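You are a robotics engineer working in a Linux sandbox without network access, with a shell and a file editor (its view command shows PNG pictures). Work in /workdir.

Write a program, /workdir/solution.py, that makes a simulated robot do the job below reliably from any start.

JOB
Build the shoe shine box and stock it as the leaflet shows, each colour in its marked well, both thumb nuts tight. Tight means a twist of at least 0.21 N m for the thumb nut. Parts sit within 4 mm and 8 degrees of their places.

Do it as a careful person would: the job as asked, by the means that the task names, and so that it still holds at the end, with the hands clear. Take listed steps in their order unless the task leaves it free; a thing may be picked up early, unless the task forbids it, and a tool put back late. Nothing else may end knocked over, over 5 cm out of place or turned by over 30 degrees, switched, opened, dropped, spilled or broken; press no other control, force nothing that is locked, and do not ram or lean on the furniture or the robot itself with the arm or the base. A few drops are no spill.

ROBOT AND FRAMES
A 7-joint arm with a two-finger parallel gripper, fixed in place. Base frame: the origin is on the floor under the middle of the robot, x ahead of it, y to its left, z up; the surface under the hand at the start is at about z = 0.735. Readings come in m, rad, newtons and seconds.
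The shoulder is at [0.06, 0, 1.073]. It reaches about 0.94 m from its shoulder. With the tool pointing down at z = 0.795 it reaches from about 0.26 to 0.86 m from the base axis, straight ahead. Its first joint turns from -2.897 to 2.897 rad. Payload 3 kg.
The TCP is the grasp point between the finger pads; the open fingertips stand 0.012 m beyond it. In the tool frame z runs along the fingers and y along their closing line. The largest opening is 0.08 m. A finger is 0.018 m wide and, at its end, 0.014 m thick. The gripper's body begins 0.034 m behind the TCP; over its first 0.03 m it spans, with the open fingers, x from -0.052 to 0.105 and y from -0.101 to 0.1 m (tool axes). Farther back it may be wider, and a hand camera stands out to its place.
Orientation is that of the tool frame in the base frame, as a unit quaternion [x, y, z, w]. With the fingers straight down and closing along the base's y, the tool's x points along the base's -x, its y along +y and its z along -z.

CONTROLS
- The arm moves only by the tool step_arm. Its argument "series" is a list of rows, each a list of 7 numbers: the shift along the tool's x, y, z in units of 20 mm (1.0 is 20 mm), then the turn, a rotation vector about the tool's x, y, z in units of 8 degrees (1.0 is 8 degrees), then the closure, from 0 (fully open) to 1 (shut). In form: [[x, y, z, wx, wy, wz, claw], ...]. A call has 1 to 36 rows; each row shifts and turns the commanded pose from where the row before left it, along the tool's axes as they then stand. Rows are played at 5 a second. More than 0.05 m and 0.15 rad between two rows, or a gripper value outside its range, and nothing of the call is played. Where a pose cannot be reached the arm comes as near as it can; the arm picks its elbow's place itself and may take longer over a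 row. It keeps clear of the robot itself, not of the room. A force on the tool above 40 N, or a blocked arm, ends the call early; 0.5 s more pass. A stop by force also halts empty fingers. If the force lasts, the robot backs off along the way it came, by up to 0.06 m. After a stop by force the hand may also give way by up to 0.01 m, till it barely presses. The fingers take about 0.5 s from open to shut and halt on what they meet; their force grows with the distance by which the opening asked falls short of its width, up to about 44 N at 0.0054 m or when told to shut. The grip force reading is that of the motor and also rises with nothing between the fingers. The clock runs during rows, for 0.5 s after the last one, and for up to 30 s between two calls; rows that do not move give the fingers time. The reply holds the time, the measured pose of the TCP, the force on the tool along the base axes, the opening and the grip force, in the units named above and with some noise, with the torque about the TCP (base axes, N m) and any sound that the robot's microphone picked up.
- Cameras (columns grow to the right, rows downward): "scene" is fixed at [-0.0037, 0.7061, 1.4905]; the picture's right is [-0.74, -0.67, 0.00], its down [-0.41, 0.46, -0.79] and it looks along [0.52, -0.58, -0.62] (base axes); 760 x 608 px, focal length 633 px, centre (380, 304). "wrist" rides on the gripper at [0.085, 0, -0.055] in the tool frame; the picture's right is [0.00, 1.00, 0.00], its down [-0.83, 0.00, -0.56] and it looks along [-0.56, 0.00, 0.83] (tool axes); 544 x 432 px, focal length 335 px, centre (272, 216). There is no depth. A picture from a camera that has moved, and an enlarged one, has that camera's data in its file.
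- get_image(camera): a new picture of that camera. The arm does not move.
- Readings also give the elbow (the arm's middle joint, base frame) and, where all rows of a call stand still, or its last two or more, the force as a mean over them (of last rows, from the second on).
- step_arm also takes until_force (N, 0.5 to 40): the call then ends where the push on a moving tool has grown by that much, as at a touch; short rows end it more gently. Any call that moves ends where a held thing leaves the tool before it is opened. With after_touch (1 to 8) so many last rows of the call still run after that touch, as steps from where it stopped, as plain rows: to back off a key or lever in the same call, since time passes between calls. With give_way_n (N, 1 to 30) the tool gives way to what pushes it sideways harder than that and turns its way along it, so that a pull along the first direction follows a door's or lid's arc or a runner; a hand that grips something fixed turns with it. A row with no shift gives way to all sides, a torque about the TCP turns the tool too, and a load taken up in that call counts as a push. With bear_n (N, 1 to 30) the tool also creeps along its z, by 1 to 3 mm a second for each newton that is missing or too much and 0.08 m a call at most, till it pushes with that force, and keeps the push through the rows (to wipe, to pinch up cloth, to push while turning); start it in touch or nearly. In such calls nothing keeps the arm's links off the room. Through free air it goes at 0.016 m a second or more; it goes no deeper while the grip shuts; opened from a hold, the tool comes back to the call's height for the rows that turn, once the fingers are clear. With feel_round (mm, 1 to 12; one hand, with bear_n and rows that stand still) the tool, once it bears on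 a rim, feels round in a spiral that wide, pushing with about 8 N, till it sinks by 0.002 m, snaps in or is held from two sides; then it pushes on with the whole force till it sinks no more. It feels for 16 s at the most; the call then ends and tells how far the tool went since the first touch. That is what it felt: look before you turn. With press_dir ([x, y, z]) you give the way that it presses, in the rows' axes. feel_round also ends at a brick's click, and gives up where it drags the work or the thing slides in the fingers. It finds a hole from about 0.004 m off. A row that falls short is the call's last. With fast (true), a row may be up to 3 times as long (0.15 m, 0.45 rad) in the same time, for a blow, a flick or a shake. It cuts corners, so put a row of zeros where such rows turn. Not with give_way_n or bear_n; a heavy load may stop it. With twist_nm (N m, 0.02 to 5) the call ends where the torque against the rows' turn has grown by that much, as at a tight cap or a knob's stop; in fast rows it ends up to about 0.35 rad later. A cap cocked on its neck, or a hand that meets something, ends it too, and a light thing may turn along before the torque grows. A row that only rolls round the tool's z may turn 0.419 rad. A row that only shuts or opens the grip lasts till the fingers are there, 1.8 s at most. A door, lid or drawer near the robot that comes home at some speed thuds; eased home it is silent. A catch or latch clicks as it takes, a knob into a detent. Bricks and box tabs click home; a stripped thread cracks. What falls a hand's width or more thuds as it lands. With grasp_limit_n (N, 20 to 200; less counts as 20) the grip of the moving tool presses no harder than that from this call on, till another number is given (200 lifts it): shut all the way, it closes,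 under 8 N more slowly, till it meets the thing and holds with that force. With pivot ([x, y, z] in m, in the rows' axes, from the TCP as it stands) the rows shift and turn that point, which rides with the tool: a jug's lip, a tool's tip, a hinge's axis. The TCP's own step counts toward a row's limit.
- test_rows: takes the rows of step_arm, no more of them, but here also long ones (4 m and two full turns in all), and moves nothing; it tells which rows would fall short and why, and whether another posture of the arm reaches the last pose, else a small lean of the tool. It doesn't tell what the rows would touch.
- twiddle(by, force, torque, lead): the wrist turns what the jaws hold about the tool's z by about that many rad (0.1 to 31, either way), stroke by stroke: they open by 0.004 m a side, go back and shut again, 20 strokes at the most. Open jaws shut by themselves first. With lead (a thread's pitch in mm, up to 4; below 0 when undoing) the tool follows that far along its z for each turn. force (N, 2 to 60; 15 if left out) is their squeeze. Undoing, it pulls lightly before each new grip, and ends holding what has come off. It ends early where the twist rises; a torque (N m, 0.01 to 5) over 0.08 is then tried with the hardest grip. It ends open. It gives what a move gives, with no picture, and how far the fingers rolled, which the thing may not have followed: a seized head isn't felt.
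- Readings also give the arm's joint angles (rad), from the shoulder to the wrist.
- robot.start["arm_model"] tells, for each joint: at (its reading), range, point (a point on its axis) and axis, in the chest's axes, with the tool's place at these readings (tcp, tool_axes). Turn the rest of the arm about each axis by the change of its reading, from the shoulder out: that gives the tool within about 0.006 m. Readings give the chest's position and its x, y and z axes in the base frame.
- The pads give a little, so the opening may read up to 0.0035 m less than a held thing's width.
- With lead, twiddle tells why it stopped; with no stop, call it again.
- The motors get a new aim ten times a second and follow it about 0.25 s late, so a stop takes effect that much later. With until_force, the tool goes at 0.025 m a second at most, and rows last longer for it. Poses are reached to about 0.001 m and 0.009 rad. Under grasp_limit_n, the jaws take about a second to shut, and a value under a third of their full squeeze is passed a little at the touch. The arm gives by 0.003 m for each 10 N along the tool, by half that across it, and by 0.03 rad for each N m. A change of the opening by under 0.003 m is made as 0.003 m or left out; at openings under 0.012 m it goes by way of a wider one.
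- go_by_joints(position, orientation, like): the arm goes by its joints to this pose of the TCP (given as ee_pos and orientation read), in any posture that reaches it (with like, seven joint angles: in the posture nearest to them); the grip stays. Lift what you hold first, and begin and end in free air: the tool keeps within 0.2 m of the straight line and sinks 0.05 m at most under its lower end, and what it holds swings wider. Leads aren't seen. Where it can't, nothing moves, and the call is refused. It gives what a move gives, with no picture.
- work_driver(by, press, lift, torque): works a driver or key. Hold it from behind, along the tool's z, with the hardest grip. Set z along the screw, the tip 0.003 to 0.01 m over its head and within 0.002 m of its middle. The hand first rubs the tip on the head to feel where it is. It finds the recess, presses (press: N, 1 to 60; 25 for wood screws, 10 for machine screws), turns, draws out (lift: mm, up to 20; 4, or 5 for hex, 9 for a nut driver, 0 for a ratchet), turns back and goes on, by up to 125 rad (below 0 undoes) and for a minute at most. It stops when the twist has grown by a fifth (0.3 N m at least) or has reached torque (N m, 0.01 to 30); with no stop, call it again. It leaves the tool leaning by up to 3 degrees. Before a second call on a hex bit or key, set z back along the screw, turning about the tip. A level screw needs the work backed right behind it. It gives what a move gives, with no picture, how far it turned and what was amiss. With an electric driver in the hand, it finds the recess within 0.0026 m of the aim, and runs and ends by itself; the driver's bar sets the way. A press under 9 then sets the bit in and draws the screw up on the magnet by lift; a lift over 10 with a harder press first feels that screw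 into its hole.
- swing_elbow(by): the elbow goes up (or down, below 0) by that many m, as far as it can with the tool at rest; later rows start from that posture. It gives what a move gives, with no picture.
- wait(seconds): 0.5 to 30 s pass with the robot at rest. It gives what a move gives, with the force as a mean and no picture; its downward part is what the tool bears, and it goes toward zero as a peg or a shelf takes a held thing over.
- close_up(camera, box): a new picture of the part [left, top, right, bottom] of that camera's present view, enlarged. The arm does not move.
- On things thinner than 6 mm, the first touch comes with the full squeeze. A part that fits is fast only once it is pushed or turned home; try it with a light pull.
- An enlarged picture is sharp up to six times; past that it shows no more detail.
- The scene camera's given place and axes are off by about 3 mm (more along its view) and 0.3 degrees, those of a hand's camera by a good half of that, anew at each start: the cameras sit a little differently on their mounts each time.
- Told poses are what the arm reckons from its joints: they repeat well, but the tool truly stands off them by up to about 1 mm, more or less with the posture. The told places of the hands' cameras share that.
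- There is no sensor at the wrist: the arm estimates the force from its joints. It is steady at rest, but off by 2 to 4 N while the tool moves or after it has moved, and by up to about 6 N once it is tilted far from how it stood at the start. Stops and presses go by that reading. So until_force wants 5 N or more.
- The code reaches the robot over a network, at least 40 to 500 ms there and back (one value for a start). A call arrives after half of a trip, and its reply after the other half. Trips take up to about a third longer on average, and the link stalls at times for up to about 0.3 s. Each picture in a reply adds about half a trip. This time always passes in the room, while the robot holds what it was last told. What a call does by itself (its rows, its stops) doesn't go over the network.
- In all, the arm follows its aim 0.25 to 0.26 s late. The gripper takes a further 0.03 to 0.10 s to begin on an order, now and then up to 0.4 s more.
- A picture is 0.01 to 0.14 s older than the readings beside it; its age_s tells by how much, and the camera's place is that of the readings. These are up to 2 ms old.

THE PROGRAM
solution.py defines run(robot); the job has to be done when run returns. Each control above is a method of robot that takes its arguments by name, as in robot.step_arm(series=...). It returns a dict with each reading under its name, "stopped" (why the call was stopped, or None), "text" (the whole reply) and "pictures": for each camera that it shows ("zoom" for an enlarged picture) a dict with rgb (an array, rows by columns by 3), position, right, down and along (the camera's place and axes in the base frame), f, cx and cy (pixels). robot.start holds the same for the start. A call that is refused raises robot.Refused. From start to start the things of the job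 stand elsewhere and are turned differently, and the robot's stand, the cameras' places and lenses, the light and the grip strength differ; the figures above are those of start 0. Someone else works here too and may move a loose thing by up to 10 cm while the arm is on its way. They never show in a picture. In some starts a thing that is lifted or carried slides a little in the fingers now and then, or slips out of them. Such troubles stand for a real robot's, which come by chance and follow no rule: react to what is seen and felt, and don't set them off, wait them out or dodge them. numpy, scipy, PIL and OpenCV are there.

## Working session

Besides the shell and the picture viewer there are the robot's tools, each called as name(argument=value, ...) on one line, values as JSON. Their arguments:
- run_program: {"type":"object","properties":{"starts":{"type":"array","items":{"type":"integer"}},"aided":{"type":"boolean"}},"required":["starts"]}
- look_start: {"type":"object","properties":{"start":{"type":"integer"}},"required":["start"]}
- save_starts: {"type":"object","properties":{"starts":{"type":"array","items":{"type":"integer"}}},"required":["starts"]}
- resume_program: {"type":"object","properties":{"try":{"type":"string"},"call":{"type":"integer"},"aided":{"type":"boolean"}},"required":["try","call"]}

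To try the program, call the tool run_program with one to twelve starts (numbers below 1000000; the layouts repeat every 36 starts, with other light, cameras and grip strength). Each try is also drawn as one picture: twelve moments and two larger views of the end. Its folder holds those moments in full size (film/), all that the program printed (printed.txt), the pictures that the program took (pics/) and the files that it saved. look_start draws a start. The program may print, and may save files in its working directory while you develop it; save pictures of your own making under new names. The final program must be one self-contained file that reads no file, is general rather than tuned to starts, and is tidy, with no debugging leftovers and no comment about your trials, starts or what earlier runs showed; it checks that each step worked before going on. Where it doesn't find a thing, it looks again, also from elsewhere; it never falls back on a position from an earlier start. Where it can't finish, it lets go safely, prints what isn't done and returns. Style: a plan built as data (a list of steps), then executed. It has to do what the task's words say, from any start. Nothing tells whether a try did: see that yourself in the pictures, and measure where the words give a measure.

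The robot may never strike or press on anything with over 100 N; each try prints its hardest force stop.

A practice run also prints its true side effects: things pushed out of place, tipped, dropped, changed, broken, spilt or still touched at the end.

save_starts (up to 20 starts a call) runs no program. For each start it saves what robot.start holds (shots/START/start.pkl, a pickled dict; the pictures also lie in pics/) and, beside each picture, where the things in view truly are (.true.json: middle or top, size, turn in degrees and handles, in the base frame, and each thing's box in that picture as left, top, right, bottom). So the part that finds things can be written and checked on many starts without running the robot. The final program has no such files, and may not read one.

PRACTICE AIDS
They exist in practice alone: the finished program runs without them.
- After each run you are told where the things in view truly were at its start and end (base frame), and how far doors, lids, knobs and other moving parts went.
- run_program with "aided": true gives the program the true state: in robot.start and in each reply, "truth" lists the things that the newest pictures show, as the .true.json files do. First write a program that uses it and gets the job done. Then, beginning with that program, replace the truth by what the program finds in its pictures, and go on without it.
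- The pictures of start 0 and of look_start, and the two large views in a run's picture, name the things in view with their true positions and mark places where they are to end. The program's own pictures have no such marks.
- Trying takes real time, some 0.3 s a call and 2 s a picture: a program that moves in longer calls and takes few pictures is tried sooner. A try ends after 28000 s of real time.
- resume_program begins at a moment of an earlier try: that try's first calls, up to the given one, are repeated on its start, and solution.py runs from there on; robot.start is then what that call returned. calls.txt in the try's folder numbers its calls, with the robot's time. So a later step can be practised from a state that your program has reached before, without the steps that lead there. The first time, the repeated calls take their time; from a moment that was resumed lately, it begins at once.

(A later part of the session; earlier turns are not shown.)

```bash
cd /workdir && cat src/g_plan.py src/h_scene.py
```

```text
# ---------------------------------------------------------------------------------------------- planning

HIGH = TABLE + 0.19
SLACK = 3.5 * MM


def hand_points(gap):
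    """Points of the hand in the tool's frame, and the room that each one takes."""
    rows = [np.column_stack([carry(T, shape.skin), np.full(len(shape.skin), 0 if shape is FINGER else 2 * MM)])
            for shape, T in [*hand_pieces(pose(), gap), (CAMERA, pose())]]
    wrist = np.array([(0, 0, -150, 48), (0, -58, -135, 40), (0, 55, -122, 18)]) * MM
    return np.concatenate([*rows, wrist])


def part_points(shape):
    return np.column_stack([shape.skin[::3], np.zeros(len(shape.skin[::3]))])


def clearance(poses, spheres, solids, floor=TABLE, within=0.012):
    """For each pose, the least distance of its spheres (x, y, z, radius) from the floor and the solids (shape, pose)."""
    least = np.zeros(len(poses))
    for first in range(0, len(poses), 200):
        some = poses[first:first + 200].astype(np.float32)
        x, y, z = (some[:, i, :3] @ spheres[:, :3].T.astype(np.float32) + some[:, i, 3:] for i in range(3))
        room = np.minimum(z - floor - spheres[:, 3], within)
        reach = (spheres[:, 3] + within).astype(np.float32)
        for shape, T in solids:
            low, high = np.percentile(carry(T, shape.corners), (0, 100), axis=0).astype(np.float32)
            at = np.nonzero((z < high[2] + reach) & (x > low[0] - reach) & (x < high[0] + reach)
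                            & (y > low[1] - reach) & (y < high[1] + reach))
            points, radii = carry(inverse(T), np.column_stack([x[at], y[at], z[at]])), spheres[at[1], 3]
            for group in (radii < 5 * MM, radii >= 5 * MM):
                if group.any():
                    where = at[0][group], at[1][group]
                    room[where] = np.minimum(room[where], shape.distance(points[group], within + radii[group].max()) - radii[group])
        least[first:first + 200] = room.min(1)
    return least


def arm_clearance(chain, q, solids):
    """The least distance of the forearm and the wrist from the table and the solids."""
    tools, joints, _ = chain.forward(q)
    centres = np.stack([place(tools, -0.225 * Z), *[joints[:, 4] + share * (joints[:, 3] - joints[:, 4]) for share in (0, 0.3, 0.6)]], 1)
    return clearance(pose(centres.reshape(-1, 3)), np.array([[0, 0, 0, 0.075]]), solids, within=0.03).reshape(-1, 4).min(1)


def way_up(tools):
    """The direction nearest to straight up in which the open fingers slide off what they straddle."""
    closing = tools[..., :3, 1]
    return unit(Z - closing * closing[..., 2:])


def rise(tools, spheres, least):
    """How far each tool has to rise for its spheres to pass over everything."""
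    lowest = (tools[..., 2, :3] @ spheres[:, :3].T - spheres[:, 3]).min(-1) + tools[..., 2, 3]
    return np.maximum(HIGH - lowest, least)


def stances(chain, tools, gap, solids, lift):
    """The cost of standing at each tool pose, having come down from lift above it, and the posture up there."""
    costs, postures = np.full(len(tools), np.inf), np.zeros((len(tools), 7))
    lean = np.arcsin(np.clip(tools[:, 2, 0], -1, 1))
    ok = np.flatnonzero((tools[:, 2, 2] < -0.3) & (np.abs(tools[:, 2, 1]) < 0.65))
    room = clearance(tools[ok], hand_points(gap), solids)
    ok, room = ok[room > 0.8 * MM], room[room > 0.8 * MM]
    if len(ok):
        q, joints = chain.postures(tools[ok])
        ok, room, q, joints = (v[joints > 0.05] for v in (ok, room, q, joints))
    if len(ok):
        postures[ok], reached = chain.solve(shifted(tools[ok], lift * way_up(tools[ok])), q, 12)
        joints = np.minimum(joints, chain.room(postures[ok]))
        cost = (3 * np.maximum(1 - room / (6 * MM), 0) ** 2 + 0.4 * (1 - room / 0.012) + 5 * np.maximum(1 - joints / 0.45, 0) ** 2
                + 0.03 * (q[:, 6] ** 2 + q[:, 4] ** 2) + 1 + tools[ok, 2, 2] + 2 * np.minimum(lean[ok], 0) ** 2)
        costs[ok] = np.where(reached & (joints > 0.05) & (arm_clearance(chain, q, solids) > 5 * MM), cost, np.inf)
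    return costs, postures


def column(tool):
    """The tool poses on the way down to this one."""
    return shifted(tool, np.outer(np.array([0, 8, 18, 32, 50, 75, 110]) * MM, way_up(tool)))


def column_clear(tool, gap, solids):
    return clearance(column(tool), hand_points(gap), solids).min() > 0.5 * MM


def placements(chain, width, hold, goals, solids, drops):
    """The cost of each hold (first axis) for putting the part at each goal, with the tool poses and drops for it."""
    tools = goals @ hold[:, None]
    costs, chosen = np.full(tools.shape[:2], np.inf), np.zeros(tools.shape[:2])
    for drop in drops:
        todo = costs > 2
        cost = stances(chain, shifted(tools[todo], drop * Z), width + 2 * SLACK, solids, 0.17)[0] + drop / (5 * MM)
        chosen[todo] = np.where(cost < costs[todo], drop, chosen[todo])
        costs[todo] = np.minimum(cost, costs[todo])
    return costs, shifted(tools, chosen[..., None] * Z), chosen


def best_placement(costs, tools, width, solids):
    for index in np.argsort(costs)[:12]:
        if np.isfinite(costs[index]) and column_clear(tools[index], width + 2 * SLACK, solids):
            return index
    return None


Goals = namedtuple("Goals", "poses costs drops")
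Move = namedtuple("Move", "cost tool gap hold width")


def best_move(chain, thing, width, holds, hold_costs, goals, solids, bound):
    """The cheapest move below the bound, by one of these holds, that takes the thing to one of the goals; or None."""
    tools = thing.pose @ spin(around(thing.kind.spins)) @ holds[:, None]
    picks, gaps = tools.reshape(-1, 4, 4), width + 2 * np.array([7 * MM, SLACK])
    options = np.array([np.where(picks[:, 2, 0] > -0.45, stances(chain, picks, gap, solids, 0.19)[0] + extra, np.inf)
                        for gap, extra in zip(gaps, (0, 1.5))]).reshape(2, len(holds), -1)
    live = np.flatnonzero(options.min((0, 2)) + hold_costs < bound)
    if len(live) == 0:
        return None
    costs, ends, _ = placements(chain, width, holds[live], goals.poses, solids, goals.drops)
    costs += goals.costs
    totals = options[:, live] + (costs.min(1) + hold_costs[live])[:, None]
    for index in np.argsort(totals, axis=None)[:40]:
        narrow, row, turned = np.unravel_index(index, totals.shape)
        move = Move(totals.flat[index], tools[live[row], turned], gaps[narrow], holds[live[row]], width)
        if move.cost >= bound:
            break
        if column_clear(move.tool, move.gap, solids) and best_placement(costs[row], ends[row], width, solids) is not None:
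            return move
    return None


def plan_pick(chain, thing, goals, solids):
    """The best way to take the thing so that it can be put at one of the goals, or None. Cheap holds are weighed first."""
    best, limits = None, (-1, 1.3, 2.5, 4, 5.5, 20)
    for low, high in zip(limits, limits[1:]):
        for width, holds, costs in thing.kind.grips:
            usable = (costs > low) & (costs <= high) & ((goals.poses @ holds[:, None])[..., 2, 2].min(1) < -0.3)
            usable[usable] = clearance(holds[usable], hand_points(width + 2 * SLACK), [(thing.kind.shape, pose())], -1) > 1.5 * MM
            if usable.any():
                best = best_move(chain, thing, width, holds[usable], costs[usable], goals, solids, best.cost if best else 99) or best
        if best and best.cost < high + 1.2:
            break
    return best


def route(chain, start, goal, spheres, solids, floor):
    """Postures that lead from start to goal, raised and drawn in as far as needed to pass everything."""
    best = None
    for shoulder, elbow in ((0, 0), (0.12, 0), (0.3, 0.15), (0.5, 0.4), (0.8, 0.7)):
        offset = np.array([0, -shoulder, 0, elbow, 0, 0, 0])
        stops = np.clip([start, start + offset, goal + offset, goal] if shoulder else [start, goal], chain.low + 0.02, chain.high - 0.02)
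        path = np.concatenate([np.linspace(a, b, 3 + int(np.abs(b - a).max() / 0.06)) for a, b in zip(stops, stops[1:])])
        room = np.minimum(clearance(chain.forward(path)[0], spheres, solids, floor, 0.03), arm_clearance(chain, path, solids))
        margin = room.min() - min(0.025, 0.8 * room[0], 0.8 * room[-1], room[0] - MM, room[-1] - MM)
        if best is None or margin > best[0]:
            best = margin, stops
        if margin >= 0:
            break
    if best[0] < -0.015:
        raise Trouble("there is no clear way for the arm")
    return [q for a, b in zip(best[1], best[1][1:]) for q in legs(chain, a, b)]


def legs(chain, a, b):
    """Splits a move of the joints till each leg keeps the tool near a straight line."""
    points = chain.forward(np.linspace(a, b, 9))[0][:, :3, 3]
    off = points - np.linspace(points[0], points[-1], 9)
    if np.linalg.norm(off, axis=1).max() < 0.1 and points[:, 2].min() > points[[0, -1], 2].min() - 0.03:
        return [b]
    return legs(chain, a, (a + b) / 2) + legs(chain, (a + b) / 2, b)


# ---------------------------------------------------------------------------------------------- keeping track

# Places to look at, as (x, y) in the base's frame, swing from the line of the arm and slant, in degrees.
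RACK_SIGHTS = [(-0.37, 0, 0, 30), (-0.37, 0, 40, 12), (-0.37, 0, -55, 15)]
STOCK_SIGHTS = [(0.3, 0, -45, 30), (0.33, 0.12, 0, 25), (0.33, -0.1, 0, 5), (0.35, 0, 45, 25), (0.2, 0.1, 20, 10)]
BASE_SIGHTS = [(0, 0, 90, 30), (0, 0, 0, 5), (0, 0, 0, 45), (0, 0, -90, 30)]
REVIEW_SIGHTS = [(0, 0, 60, 15), (0, 0, -60, 15)]
SURE = 0.45


class Scene:
    """What is known of the table and of the hand's load, and the moves through free air to learn more."""

    def __init__(self, arm, things):
        self.arm, self.things = arm, things
        self.fixtures, self.marks = {}, {}
        self.held, self.in_hand, self.width = None, None, 0
        self.floor = TABLE + 0.27
        self.first_picture = arm.robot.start["pictures"]["wrist"]
        self.lens = self.told_lens = inverse(arm.tool) @ camera_pose(self.first_picture)

    @property
    def base(self):
        return self.fixtures[BASE]

    @property
    def load(self):
        return self.arm.tool @ self.in_hand

    def standing(self, *without):
        return [thing for thing in self.things if thing.pose is not None and thing is not self.held and thing not in without]

    def loose(self, *without):
        return [thing for thing in self.standing(*without) if thing.step is None]

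    def solids(self, *without):
        return [(shape, T) for shape, T in self.fixtures.items() if shape not in without] + [t.solid for t in self.standing(*without)]

    def blockers(self, *without):
        """What may hide things from the camera, the hand's load included."""
        load = [(self.held.kind.shape, self.load)] if self.held and self.held not in without else []
        return [(shape, T) for shape, T in self.solids(*without) if shape not in (RACK, TRAY, LEAFLET)] + load

    def spheres(self):
        load = np.zeros((0, 3)) if self.held is None else carry(self.in_hand, self.held.kind.shape.skin[::3])
        return np.concatenate([hand_points(self.arm.gap), np.column_stack([load, np.zeros(len(load))])])

    def lying_on(self, shape, T, *without):
        """The loose things that the shape would meet if it were lifted from the pose T."""
        lifted = shifted(T, np.outer(np.arange(0.01, 0.1, 0.008), Z))
        return [thing for thing in self.loose(*without) if clearance(lifted, part_points(shape), [thing.solid], 0).min() < -3 * MM]

    def resting_places(self, thing):
        """Where the thing may be set aside: a flat part where it stood, a round one on the tray, upright and apart if it can be."""
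        shape, shoulder = thing.kind.shape, self.arm.chain.shoulder
        if not thing.kind.round and thing.home is not None:
            return Goals(thing.home[None], 0, (0,))
        if not thing.kind.round or TRAY not in self.fixtures:
            raise Trouble(f"there is no place to set the {thing} aside")
        spots = carry(self.fixtures[TRAY], box(np.linspace(-90, 90, 7), (-125, -100, -75, -50, -25, 105, 125), (8,)) * MM)
        probes = np.array([[0, 0, 0.03, 0]])
        room = clearance(pose(spots), probes, self.solids(thing, TRAY), 0, 0.12)
        costs = 25 * (0.12 - room) + 6 * np.abs(np.linalg.norm((spots - shoulder)[:, :2], axis=1) - 0.55)
        costs += 2.0 * (np.linalg.norm(spots - thing.centre, axis=1) < 0.05)
        goals, goal_costs = [], []
        for spot in leaders(spots[:, None], -costs, 0.07, 3):
            facing = heading(shoulder - spots[spot])
            attitudes = [(spin(facing + angle), 0) for angle in around(8)]
            attitudes += [(spin(facing + swing) @ spin(np.pi / 2, Y) @ spin(roll), 4 + abs(swing))
                          for swing in (0, -0.7, 0.7) for roll in around(4)]
            for T, cost in attitudes:
                T = shifted(T, spots[spot] - place(T, shape.middle) * (1, 1, 0) - carry(T, shape.corners)[:, 2].min() * Z)
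                if clearance(shifted(T, 4 * MM * Z)[None], part_points(shape), self.solids(thing), 0)[0] > 3 * MM:
                    goals.append(T)
                    goal_costs.append(costs[spot] + cost)
        if not goals:
            raise Trouble(f"there is no room to set the {thing} aside")
        return Goals(np.array(goals), np.array(goal_costs) - min(goal_costs), (0,))

    # Moving

    def rise(self):
        """Lifts the hand till it and its load pass over everything."""
        way = way_up(self.arm.aim)
        lift = rise(self.arm.aim, self.spheres(), 0) / way[2]
        if lift > 3 * MM:
            self.check(self.arm.move(shifted(self.arm.aim, lift * way)))

    def travel(self, q):
        for stop in route(self.arm.chain, self.arm.q, q, self.spheres(), self.solids(), self.floor):
            self.check(self.arm.jump(stop))

    def lose(self, thing, near):
        thing.pose, thing.near, thing.step = None, near, None

    def check(self, stopped=None):
        """Raises if the load has gone or a move was stopped."""
        if self.held and self.arm.gap < self.width - 5.5 * MM:
            thing, self.held = self.held, None
            self.lose(thing, place(self.load, thing.kind.shape.middle))
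            raise Trouble(f"the {thing} has left the fingers")
        if stopped:
            raise Trouble(f"the arm was stopped: {stopped}")

    # Looking

    def picture(self, points=None):
        """A view from where the hand stands, enlarged on the points if there are any."""
        arm, box = self.arm, None
        if points is not None:
            size = np.array(self.first_picture["rgb"].shape[1::-1])
            pixels = np.clip(View(self.first_picture, arm.tool, arm.gap, self.lens).project(points), 0, size)
            share = np.clip((np.ptp(pixels, axis=0) / size).max(), 0.2, 1)
            corner = np.clip((pixels.min(0) + pixels.max(0) - share * size) / 2, 0, (1 - share) * size)
            box = [int(v) for v in (*corner, *(corner + share * size))] if share < 0.85 else None
        reply = arm.robot.close_up(camera="wrist", box=box) if box else arm.robot.get_image(camera="wrist")
        picture = reply["pictures"]["zoom" if box else "wrist"]
        arm.retrim((camera_pose(picture) @ inverse(self.told_lens))[:3, :3])
        return View(picture, arm.tool, arm.gap, self.lens)

    def gaze(self, target, swing, slant, distance, points=None):
        """The view of a target from about this swing, slant (degrees) and distance, in a list; none if out of reach."""
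        chain = self.arm.chain
        farther, share, more = grid((0, 0.05, 0.12), (1, 0.7, 0.4), (0, 10, -10, 20, 30))
        axes = tool_axes(heading(target - chain.shoulder) + share * swing * DEG, (slant + more) * DEG)
        tools = pose(target, axes @ turn(np.pi / 2 * Z)) @ pose(np.outer(-distance - farther, Z)) @ inverse(self.lens)
        q, room = chain.postures(tools)
        free = (room > 0.08) & (clearance(tools, self.spheres(), self.solids(), self.floor, 0.03) > 0.02)
        free &= arm_clearance(chain, q, self.solids()) > 0.025
        if not free.any():
            return []
        self.travel(q[np.where(free, 20 * farther + 3 * (1 - share) + np.abs(more) / 15, np.inf).argmin()])
        self.arm.pause()
        return [self.picture(points)]

    def tour(self, sights, distance=0.42):
        return [view for x, y, *angles in sights for view in self.gaze(place(self.base, (x, y, 0.025)), *angles, distance)]

    def find_flat(self, shape, survey, **search):
        """The best fit of a shape that lies level, either way round."""
        poses = [T @ spin(angle) for T in survey.by_outline(shape, **search) for angle in (0, np.pi)]
        return max((fit(shape, T, survey.views, [8, 8, 0, 0, 0, 3], reaches=(8, 5, 3)) for T in poses), key=lambda f: f.quality)

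    def find_base(self):
        """Sweeps the table ever more widely till the base shows, and returns the views."""
        shoulder, views = self.arm.chain.shoulder, []
        ahead = heading(self.arm.tool[:3, 3] - shoulder)
        for swings in ((0, -40, 40), (20, -20), (65, -65), (90, -90)):
            for swing in swings:
                views += self.gaze(np.append((shoulder + 0.58 * level(ahead + swing * DEG))[:2], TABLE), 0, 20, 0.58)
            found = self.find_flat(BASE, Survey(views), count=3)
            if found.quality > SURE:
                self.fixtures[BASE] = found.pose
                return views
        raise Trouble("the base is nowhere to be seen")

    def find_leaflet(self, views):
        """The leaflet stands in the way behind the base; the hand keeps high unless it is found."""
        attitudes = turn(np.outer(heading(self.base[:3, 0]) + np.linspace(-0.6, 0.6, 9), Z))
        spots = carry(self.base, box(np.linspace(-0.3, 0.3, 11), np.linspace(0.12, 0.42, 6), (0.05,)))
        poses, _ = Survey(views).by_paint(Look(LEAFLET_FOOT, attitudes, (0, 0, 1), 0), "white", spots, 5)
        found = max((fit(LEAFLET, T, views, [8, 8, 0, 0, 0, 3], reaches=(8, 5, 3)) for T in poses), key=lambda f: f.quality)
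        if found.quality > SURE:
            self.fixtures[LEAFLET], self.floor = found.pose, HIGH - 0.03

    def read_marks(self, steps, views):
        """Notes for each of the steps, all of one kind, the paint that its well is marked with."""
        paints = [thing.paint for thing in self.things if thing.kind is steps[0].kind]
        shown = np.zeros((len(steps), len(paints)))
        for view in views:
            maps = paint_maps(view)[1]
            for row, step in enumerate(steps):
                points = carry(self.base, step.mark)
                pixels = view.project(points[view.shows(points, self.blockers(BASE))])[None]
                shown[row] += [sample(maps[paint], pixels).sum() if pixels.size else 0 for paint in paints]
        for row, column in zip(*linear_sum_assignment(shown / (shown.sum(1, keepdims=True) + 500), maximize=True)):
            self.marks[steps[row]] = paints[column]

    def explore(self, plan):
        """Finds the base, learns how the camera sits, and finds everything else."""
        self.check(self.arm.move(shifted(self.arm.aim, max(TABLE + 0.41 - self.arm.aim[2, 3], 0) * Z)))
        sweep = self.find_base()
        rack, stock = self.tour(RACK_SIGHTS), self.tour(STOCK_SIGHTS)
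        self.find_leaflet(sweep + stock[-1:] + rack[:1])
        near = self.tour(BASE_SIGHTS, 0.3)
        found, mount = calibrate(self.base, sweep + rack + stock + near, [])
        self.fixtures[BASE], self.lens = found.pose, self.lens @ mount
        rack, stock = Survey(rack), Survey(stock)
        tray = self.find_flat(TRAY, stock, avoid=[self.base], count=3)
        rest = self.find_flat(REST, rack, heights=[0.018], avoid=[self.base])
        if tray.quality > SURE:
            self.fixtures[TRAY] = tray.pose
        if rest.quality > SURE:
            self.fixtures[RACK] = next(t for t in self.things if t.kind is RESTS).pose = rest.pose
        for survey, is_round in ((rack, False), (stock, True)):
            identify(survey, [t for t in self.things if t.pose is None and t.kind.round == is_round], self.solids(RACK, TRAY))
        for kind in dict.fromkeys(step.kind for step in plan if step.mark is not None):
            self.read_marks([step for step in plan if step.kind is kind], near)

    def search(self, thing):
        """Looks round where the thing was last, then all over the table, and yields whenever it has a pose to try."""
        if thing.pose is not None:
            yield
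        places = [] if thing.near is None else [np.append(thing.near[:2], TABLE + 0.02)]
        places += list(carry(self.base, box((0.3, 0.5, 0, -0.36), (0.12, -0.12), (0.02,))))
        for target in sorted(places, key=lambda p: np.linalg.norm(p - places[0])):
            views = [view for angles in ((-60, 22), (0, 12), (60, 22)) for view in self.gaze(target, *angles, 0.4)]
            for survey in [Survey(views)] * 2 if views else ():
                identify(survey, [t for t in self.things if t.pose is None], self.solids(RACK, TRAY))
                if thing.pose is None:
                    break
                yield

    # Measuring

    def refit(self, thing, views, millimetres=3, degrees=5):
        return fit(thing.kind.shape, thing.pose, views, thing.kind.leeway(millimetres, degrees), self.blockers(thing), (4, 2.5, 1.5, 1.5))

    def locate(self, thing, views):
        """The best fit near the thing's pose; unless the nearest one is plainly good, those round it are tried too."""
        kind, found = thing.kind, self.refit(thing, views)
        if found.quality > kind.sure + 0.17:
            return found
        ways = level(around(6))
        steps = np.hstack([9 * MM * ways, 0 * ways])
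        if kind in (TINS, NUTS):
            steps = np.concatenate([steps, np.hstack([0 * ways, 15 * DEG * ways]), [[0, 0, 7 * MM, 0, 0, 0], [0, 0, -7 * MM, 0, 0, 0]]])
        centre = pose(kind.shape.middle)
        other = best_fit(kind.shape, nudged(thing.pose @ centre, steps) @ inverse(centre), views, kind.leeway(4, 6), self.blockers(thing))
        other = fit(kind.shape, other.pose, views, kind.leeway(1, 1), self.blockers(thing), (1.5,))
        return other if other.quality > found.quality + 0.03 else found

    def surroundings(self, thing, margin):
        shape = thing.kind.shape
        return carry(thing.pose, box(*np.transpose([shape.low - margin, shape.high + margin])))

    def inspect(self, thing):
        """Measures a thing from two sides, and searches for it if it has gone."""
        for _ in self.search(thing):
            views = [view for swing in (-50, 50)
                     for view in self.gaze(thing.centre, swing, 25, 0.3 if thing.kind.round else 0.36, self.surroundings(thing, 0.04))]
            found = self.locate(thing, views) if views else None
            if found and found.quality > thing.kind.sure:
                thing.pose = found.pose
                if angle_between(thing.pose[:3, 2], Z) < 3 * DEG:
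                    thing.pose = pose(thing.pose[:3, 3], tip_onto(thing.pose[:3, 2], Z) @ thing.pose[:3, :3])
                    thing.pose = self.refit(thing, views, 1, 0).pose
                return views
            thing.misses.append(thing.centre)
            self.lose(thing, thing.centre if thing.near is None else thing.near)
        raise Trouble(f"the {thing} is nowhere to be seen")

    def set_base(self, T):
        """What is in the base goes along with it."""
        change = T @ inverse(self.base)
        self.fixtures[BASE] = T
        for thing in self.things:
            if thing.step:
                thing.pose = change @ thing.pose

    def refit_base(self, views):
        """Measures the base anew, and finds it again if it has been moved."""
        found = fit(BASE, self.base, views, [2, 2, 2, 0.1, 0.1, 0.5], self.blockers(BASE), (3, 2, 1.2))
        if found.count > 60 and found.quality < SURE:
            self.rise()
            views = self.tour(BASE_SIGHTS)
            poses = [T @ spin(np.pi * (T[:3, 0] @ self.base[:3, 0] < 0)) for T in Survey(views).by_outline(BASE, count=8)]
            for T in poses:
                self.set_base(T)
                again = fit(BASE, T, views, [8, 8, 0, 0, 0, 3], self.blockers(BASE), (8, 5, 3))
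                found = max(found, again, key=lambda f: f.quality)
            self.set_base(found.pose)
            raise Trouble("the base was not where it had been")
        self.set_base(found.pose)
        return found

    def refit_load(self, views):
        """Measures how the held thing sits in the fingers, taking it to have slid or swung only if that fits clearly better."""
        kind, tool = self.held.kind, self.arm.tool
        steady = [2, 0.7, 0.05, 0.3, 0.2, 0] if kind.round else [0.05, 0.7, 0.05, 0, 0.03, 0.1]
        loose = [3, 0.7, 4, 0.3, 5, 0] if kind.round else [3, 0.7, 4, 0, 5, 0.1]
        found = fit(kind.shape, self.load, views, steady, reaches=(3, 2, 1.5, 1))
        if found.quality < kind.sure + 0.2:
            sink, swing = grid(np.array([0, 4, 8, 13]) * MM, np.array([0, 8, -8, 18, -18, 30, -30]) * DEG)
            starts = shifted(tool @ spin(swing, Y), np.outer(-sink, way_up(tool))) @ self.in_hand
        else:
            starts = [self.load]
        slid = best_fit(kind.shape, starts, views, loose)
        if slid.quality > found.quality + 0.05:
            found = slid
        self.in_hand = inverse(tool) @ found.pose
        return found
```

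```bash
cd /workdir && cat src/i_work.py src/y_job.py src/z_run.py
```

```text
# ---------------------------------------------------------------------------------------------- handling

ATTEMPTS = 8
PITCH = 1.25 * MM
THREAD = 7.7 * MM
TWIST = 0.5
NUT_FLATS = 25 * MM, 27.9 * MM


class Worker:
    """Takes things, puts them in their seats and checks that they are there."""

    def __init__(self, scene):
        self.scene, self.arm = scene, scene.arm
        self.done, self.failures = set(), 0

    # Taking

    def approach(self, tool, spheres):
        """Goes to where the hand can come straight down to the tool pose."""
        way = way_up(tool)
        q, room = self.arm.chain.postures(tool[None])
        q, reached = self.arm.chain.solve(shifted(tool, rise(tool, spheres, 0.06) / way[2] * way)[None], q)
        if room[0] < 0 or not reached[0]:
            raise Trouble("the place is out of reach")
        self.scene.travel(q[0])
        self.arm.pause()

    def take(self, thing, move, views):
        """Grips the thing, checking on the way down that it is still there, and lifts it."""
        scene, arm, kind = self.scene, self.arm, thing.kind
        thing.pose = move.tool @ inverse(move.hold)
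        arm.grip(move.gap)
        self.approach(move.tool, hand_points(move.gap))
        for height in (0.035, 0):
            views = [*views, scene.picture(scene.surroundings(thing, 0.012))]
            found = scene.refit(thing, views[-1:], 2, 1.5)
            if found.quality < kind.sure - 0.08:
                raise Trouble(f"the {thing} is not where it was")
            thing.pose = scene.refit(thing, views, 1.5, 0.3 if kind.round else 1).pose
            tool = pose((thing.pose @ move.hold)[:3, 3], (move.tool if kind.round else thing.pose @ move.hold)[:3, :3])
            if height:
                scene.check(arm.move(shifted(tool, height * way_up(tool)), rest=2))
            else:
                scene.check(arm.move(tool, stride=0.004, rest=1, until_force=9))
        arm.grip(0, rows=3)
        if not -5 * MM < arm.gap - move.width < 2 * MM:
            raise Trouble(f"the fingers closed to {arm.gap / MM:.0f} mm on the {thing}")
        scene.held, scene.in_hand, scene.width = thing, inverse(move.hold), move.width
        thing.home, thing.near, self.failures = thing.pose, None, 0
        scene.check(arm.move(shifted(arm.aim, 0.03 * Z), stride=0.005, until_force=20))
        scene.rise()

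    def pick(self, thing, goals_of):
        """Takes the thing so that it can be put at one of its goals, or else returns the things that hinder that.

        If no other thing does, that is the thing itself: it lies badly.
        """
        scene, chain = self.scene, self.arm.chain
        views = scene.inspect(thing)
        on_top, goals = scene.lying_on(*thing.solid, thing), goals_of(thing)
        move = None if on_top else plan_pick(chain, thing, goals, scene.solids(thing))
        if move:
            return self.take(thing, move, views)
        move = None if on_top else plan_pick(chain, thing, goals, scene.solids(thing, *scene.loose()))
        others = scene.loose(thing) if move else []
        return on_top or [t for t in others if clearance(column(move.tool), hand_points(move.gap), [t.solid], 0).min() < 2 * MM] or [thing]

    def set_aside(self, thing, waiting=()):
        """Moves the thing to a free place, or else one that hinders that."""
        hindering = self.pick(thing, self.scene.resting_places)
        if not hindering:
            return self.set_down()
        others = [t for t in hindering if t not in (thing, *waiting)]
        if not others:
            raise Trouble(f"there is no way to take the {thing}")
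        self.set_aside(others[0], (thing, *waiting))

    def fetch(self, thing, step):
        """Takes the thing for its seat. What lies on the base goes first; so does what hinders, unless the thing can be laid better."""
        scene = self.scene
        for _ in range(8):
            litter = [t for t in scene.loose(thing) if (np.abs(place(inverse(scene.base), t.centre)) < (0.16, 0.09, 1)).all()]
            hindering = litter or self.pick(thing, lambda _: step.goals(scene))
            if not hindering:
                return
            self.set_aside(thing if thing.kind.round and not thing.moves and not litter else hindering[0])
        raise Trouble(f"there is no way to take the {thing}")

    # Putting

    def hover(self, goals):
        """Brings the held thing over the goal that suits its hold best; returns which that is and the drop for it, or None."""
        scene, arm = self.scene, self.arm
        arm.pause()
        scene.refit_load([scene.picture()])
        hold = inverse(scene.in_hand)
        costs, tools, drops = placements(arm.chain, scene.width, hold[None], goals.poses, scene.solids(), goals.drops)
        best = best_placement(goals.costs + costs[0], tools[0], scene.width, scene.solids())
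        if best is None:
            return None
        self.approach(goals.poses[best] @ hold, scene.spheres())
        return best, drops[0, best]

    def set_down(self):
        scene, arm, thing = self.scene, self.arm, self.scene.held
        goals = scene.resting_places(thing)
        choice = self.hover(goals)
        if choice is None:
            raise Trouble(f"the {thing} can't be set down as it is held")
        scene.refit_load([scene.picture()])
        goal = goals.poses[choice[0]]
        scene.check(arm.move(shifted(goal @ inverse(scene.in_hand), (0.012 if thing.kind.round else 0.018) * Z), rest=2))
        if thing.kind.round:
            arm.move(shifted(arm.aim, -0.014 * Z), stride=MM, rest=1, until_force=6)
            scene.check()
        else:
            self.lower(goal, 0.015, 0)
        thing.moves += 1
        self.release()

    def release(self):
        scene, arm = self.scene, self.arm
        thing, scene.held = scene.held, None
        thing.pose = scene.load
        arm.grip(scene.width + 2 * SLACK, rows=2)
        scene.check(arm.move(shifted(arm.aim, 0.025 * way_up(arm.aim)), stride=0.006))
        scene.rise()

    def settle(self, goal, ends):
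        """Brings the ends (points of the tool's frame) to where the goal has them, sideways to a fraction of a millimetre.

        The joints stick and then slip, so the tool is jogged off and back till it comes to rest well enough.
        """
        arm, offsets = self.arm, []
        self.scene.check(arm.move(goal, stride=0.004, rest=1))
        for tries in range(12):
            misses = (carry(arm.tool, ends) - carry(goal, ends)) @ goal[:3, 1]
            if np.abs(misses).max() < (0.2 + 0.025 * tries) * MM:
                break
            offsets.append(step_between(arm.aim, arm.tool))
            aim = nudged(goal, -np.sum(offsets, 0) / (len(offsets) + 1))
            miss = step_between(goal, arm.tool)
            jog = np.array([0, 1.5 * MM, 0, 0, 0, 0.012]) * np.sign(miss) * (np.abs(miss) > (1, 0.1 * MM, 1, 1, 1, 0.0012))
            self.scene.check(arm.follow([nudged(aim, jog)] * 3 + [aim] * 2))

    def measure(self):
        """Measures the base and the held thing in one picture; returns whether enough of the base showed."""
        views = [self.scene.picture()]
        self.scene.refit_load(views)
        return self.scene.refit_base(views).count > 60

    def height(self, seat):
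        """How high the held thing's foot is over the seat."""
        return self.scene.load[2, 3] - seat[2, 3]

    def put(self, step):
        """Brings the held thing over its seat, aligns it by eye and lowers it in."""
        scene, arm, kind = self.scene, self.arm, step.kind
        choice = self.hover(step.goals(scene))
        if choice is None:
            self.set_down()
            raise Trouble("it could not be put in as it was held")
        which, drop = choice

        def over(height):
            return shifted(step.goals(scene).poses[which], height * Z) @ inverse(scene.in_hand)

        if not self.measure():
            above = arm.aim
            scene.check(arm.move(shifted(above, -0.13 * scene.base[:3, 1]), rest=2))
            self.measure()
            scene.check(arm.move(above))
        scene.check(arm.move(over(kind.entry + 0.012), rest=3))
        self.measure()
        if kind.round:
            scene.check(arm.move(over(kind.entry + 3 * MM), stride=0.004, rest=1))
        else:
            self.settle(over(kind.entry + 3 * MM), carry(scene.in_hand, np.outer((-1, 1), kind.shape.high[0] * X)))
        self.lower(step.seat(scene), kind.entry, drop)

    def stir(self, depth, radius):
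        """Sinks slowly by depth while going round in small circles, so that an edge that has caught slips into its seat."""
        rows = np.arange(1, 21)
        offsets = radius * np.minimum(1, (20 - rows) / 3)[:, None] * level(rows * np.pi / 3) - np.outer(rows / 20 * depth, Z)
        self.arm.follow(shifted(self.arm.aim, offsets), until_force=25)
        self.scene.check()

    def lower(self, seat, entry, drop):
        """Lowers the held thing from over the entry of its seat till it is home, or within the drop of that."""
        scene, arm = self.scene, self.arm

        def down_to(height, stride, force):
            stopped = arm.move(shifted(arm.aim, (height - self.height(seat)) * Z), stride=stride, rest=1, until_force=force)
            scene.check()
            return stopped

        if scene.held.kind.round:
            down_to(entry - 5 * MM, MM, 7)
        for radius in (1.4 * MM, 2 * MM, 2.6 * MM):
            if self.height(seat) > entry - 3.5 * MM:
                self.stir(np.clip(self.height(seat) - entry, 0, 3 * MM) + 4 * MM, radius)
            stopped = down_to(drop + 5 * MM, 3 * MM, 10) if self.height(seat) > drop + 7 * MM else None
            stopped = stopped or down_to(drop - 0.5 * MM, 1.5 * MM, 8)
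            if self.height(seat) < min(drop + 4 * MM, entry - 2.5 * MM):
                return
            self.stir(2 * MM, 1.4 * MM)
        self.failures += 1
        raise Trouble(f"the {scene.held} stops {self.height(seat) / MM:.0f} mm over its seat")

    def sits(self, thing, step, views):
        """Whether the views show the thing in its seat."""
        found, seat, middle = self.scene.locate(thing, views), step.seat(self.scene), thing.kind.shape.middle
        off = np.linalg.norm(place(found.pose, middle) - place(seat, middle))
        if found.quality > thing.kind.sure and off < 3.2 * MM and angle_between(found.pose[:3, 2], Z) < 6 * DEG:
            thing.pose, thing.step = pose(seat[:3, 3], tip_onto(found.pose[:3, 2], Z) @ found.pose[:3, :3]), step
        return thing.step is step

    # Screwing

    def straddle(self, nut, axes):
        """Measures the nut on its stud from just above it, and lowers the open fingers round it."""
        scene, arm = self.scene, self.arm
        arm.grip(NUTS.grips[0].width + 4 * SLACK)
        scene.check(arm.move(pose(place(nut.pose, 0.028 * Z), axes), rest=2))
        views = [scene.picture()]
        scene.refit_base(views)
        found = fit(NUT, nut.pose, views, [0.5, 0.5, 3, 0, 0, 0], reaches=(4, 2.5, 1.5, 1))
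        if found.quality < NUTS.sure - 0.08:
            scene.lose(nut, nut.centre)
            raise Trouble("the nut is not on its stud")
        nut.pose = found.pose
        scene.check(arm.move(pose(place(nut.pose, 0.018 * Z), axes), stride=0.003, rest=1, until_force=9))

    def withstands(self):
        """Turns the nut on with the hardest grip; returns whether it stays behind, so that its corners force the fingers apart.

        That takes a twist of about half a newton metre.
        """
        arm = self.arm
        arm.grip(0, rows=3)
        least = arm.gap
        for _ in range(22):
            self.scene.check(arm.follow([arm.aim @ spin(0.06)]))
            least = min(least, arm.gap)
            if NUT_FLATS[0] < least < NUT_FLATS[1] and arm.gap > least + 0.45 * MM:
                return True
        return False

    # The actions of the plan

    def look_round(self, step):
        self.scene.explore(PLAN)

    def fit_in(self, step):
        scene = self.scene
        things = [t for t in scene.things if (t.kind, t.paint, t.step) == (step.kind, scene.marks.get(step, t.paint), None)]
        if scene.held and (scene.held not in things or self.failures > 1):
            self.set_down()
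        if scene.held is None:
            seat = step.seat(scene)[:3, 3]
            self.fetch(min(things, key=lambda t: np.inf if t.pose is None else np.linalg.norm(t.centre - seat)), step)
        thing = scene.held
        self.put(step)
        self.release()
        self.arm.pause()
        views = [scene.picture()]
        scene.refit_base(views)
        if not (self.sits(thing, step, views) or self.sits(thing, step, scene.inspect(thing))):
            raise Trouble(f"the {thing} does not sit right")

    def tighten(self, step):
        """Runs the nut down, centring the hand on it every two turns, till it is seen on the foot rest and withstands a hard twist."""
        scene, arm = self.scene, self.arm
        nut = min((t for t in scene.things if t.kind is NUTS and t.step), key=lambda t: np.linalg.norm(t.centre - step.seat(scene)[:3, 3]))
        tools = nut.pose @ pose(0.019 * Z, tool_axes(around(12)))
        arm.grip(NUTS.grips[0].width + 4 * SLACK)
        costs = stances(arm.chain, tools, arm.gap, scene.solids(nut), 0.06)[0]
        costs += stances(arm.chain, tools @ spin(1.3), arm.gap, scene.solids(nut), 0.06)[0]
        self.approach(tools[costs.argmin()], hand_points(arm.gap))
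        axes, stopped = tip_onto(arm.aim[:3, 2], -Z) @ arm.aim[:3, :3], None
        for _ in range(14):
            self.straddle(nut, axes)
            slack = nut.pose[2, 3] - step.seat(scene)[2, 3]
            stiff = (stopped or slack < MM) and self.withstands()
            if stiff and slack < 2.2 * MM:
                arm.grip(NUTS.grips[0].width + 4 * SLACK, rows=2)
                return scene.rise()
            by = -3.0 if stiff else float(np.clip(2 * np.pi * slack / PITCH + 2, 3, 12.5))
            stopped = arm.call("twiddle", by=by, force=40 if stiff else 15, torque=TWIST, lead=np.sign(by) * PITCH / MM)
            arm.aim = arm.tool
            nut.pose = shifted(nut.pose, -np.clip(arm.reply["fingers rolled"] / (2 * np.pi) * PITCH, -MM, max(slack, 0)) * Z)
        raise Trouble("the nut does not come tight")

    def review(self, step):
        """Looks whether all that has been put in still sits; what doesn't is sought, and its step is to be done again."""
        scene = self.scene
        views = scene.tour(REVIEW_SIGHTS, 0.3)
        scene.refit_base(views)
        for thing in [t for t in scene.things if t.step]:
            found = scene.refit(thing, views, 1, 1.5)
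            if found.count > 60 and found.quality < thing.kind.sure - 0.08:
                its_step, thing.step = thing.step, None
                self.done.remove(its_step)
                if self.sits(thing, its_step, scene.inspect(thing)):
                    self.done.add(its_step)

    def withdraw(self, step):
        self.scene.rise()
        self.scene.gaze(place(self.scene.base, 0.08 * Z), 0, 35, 0.45)

    # Carrying out

    def back_off(self):
        """Frees the hand after trouble; a thing that it holds stays in it."""
        if self.scene.held is None:
            self.arm.grip(min(self.arm.gap + 0.014, OPEN), rows=2)
        self.scene.rise()
        if self.scene.held is None:
            self.arm.grip(0.06)

    def let_go(self):
        """Sets down what is held, in its resting place or else straight below, and takes the hand clear."""
        def lower_and_release():
            self.arm.move(shifted(self.arm.aim, (TABLE - self.arm.aim[2, 3]) * Z), stride=0.005, until_force=6)
            self.release()

        for action in (self.back_off, self.set_down, lower_and_release):
            try:
                if self.scene.held or action == self.back_off:
                    action()
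            except Trouble as trouble:
                print(f"letting go: {trouble}")

    def attempt(self, step):
        for tries in range(ATTEMPTS):
            try:
                if tries:
                    self.back_off()
                step.action(self, step)
                self.done.add(step)
                return True
            except Trouble as trouble:
                print(f"{step.name}: {trouble}")
        return False

    def carry_out(self, plan):
        """Always goes on with the first step that isn't done."""
        left = plan
        while left and self.attempt(left[0]):
            left = [step for step in plan if step not in self.done]
        if left:
            self.let_go()
            print("Not done: " + "; ".join(step.name for step in left))
        else:
            print("The box is built and stocked, and both nuts are tight.")


# ---------------------------------------------------------------------------------------------- the job

@dataclass(eq=False)
class Step:
    """An action, the kind of part for it, its seat as a function of the scene, and the spot that shows which paint goes there."""
    name: str
    action: object
    kind: Kind = None
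    seat: object = None
    mark: np.ndarray = None

    def goals(self, scene):
        return Goals(self.seat(scene) @ spin(around(self.kind.spins)), 0, self.kind.drops)


def at(x, y, z, degrees=0):
    return lambda scene: scene.base @ flat(x * MM, y * MM, degrees * DEG, z * MM)


def between_cleats(scene):
    a, b = (thing.pose[:3, 3] for thing in scene.things if thing.kind is SIDES)
    return flat(*(a + b)[:2] / 2, heading(a - b), scene.base[2, 3] + 14 * MM)


def dot(x, y, z, radius):
    return ring(radius, z, x, y, 8) * MM


STOCK = {TINS: ["black", "brown", "cream"], BOTTLES: ["blue", "white"], DAUBERS: ["black", "brown", "cream"], SIDES: ["red"] * 2,
         DIVIDERS: ["yellow"], ENDS: ["green"] * 2, RESTS: ["wooden"], NUTS: ["yellow"] * 2}

PLAN = [
    Step("finding the base and the parts", Worker.look_round),
    *[Step("a tin into its well", Worker.fit_in, TINS, at(x, y, 28), dot(x, y, 28, 7)) for x, y in TIN_WELLS],
    *[Step("a bottle into its well", Worker.fit_in, BOTTLES, at(x, y, 14), dot(x + 26, y, 30.3, 1.5)) for x, y in BOTTLE_WELLS],
    *[Step("a dauber into its well", Worker.fit_in, DAUBERS, at(x, y, 14), dot(x + 16, y, 30.3, 1.5)) for x, y in DAUBER_WELLS],
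    Step("checking the stock", Worker.review),
    Step("the far side panel, cleats inward", Worker.fit_in, SIDES, at(0, 75.1, 14, 180)),
    Step("the near side panel, cleats inward", Worker.fit_in, SIDES, at(0, -75.1, 14)),
    Step("the divider between the cleats", Worker.fit_in, DIVIDERS, between_cleats),
    *[Step("an end panel into its slots", Worker.fit_in, ENDS, at(x, 0, 14, 90)) for x in (145.15, -145.15)],
    Step("checking the walls", Worker.review),
    Step("the foot rest onto the studs", Worker.fit_in, RESTS, at(0, 0, 139)),
    *[step for x, y in STUDS for step in (Step("a thumb nut onto its stud", Worker.fit_in, NUTS, at(x, y, 151 + THREAD / MM)),
                                          Step("a thumb nut tight", Worker.tighten, NUTS, at(x, y, 151)))],
    Step("the first nut still tight", Worker.tighten, NUTS, at(*STUDS[0], 151)),
    Step("the hand clear", Worker.withdraw),
]


def run(robot):
    things = [Thing(kind, paint) for kind, paints in STOCK.items() for paint in paints]
    Worker(Scene(Arm(robot), things)).carry_out(PLAN)
```

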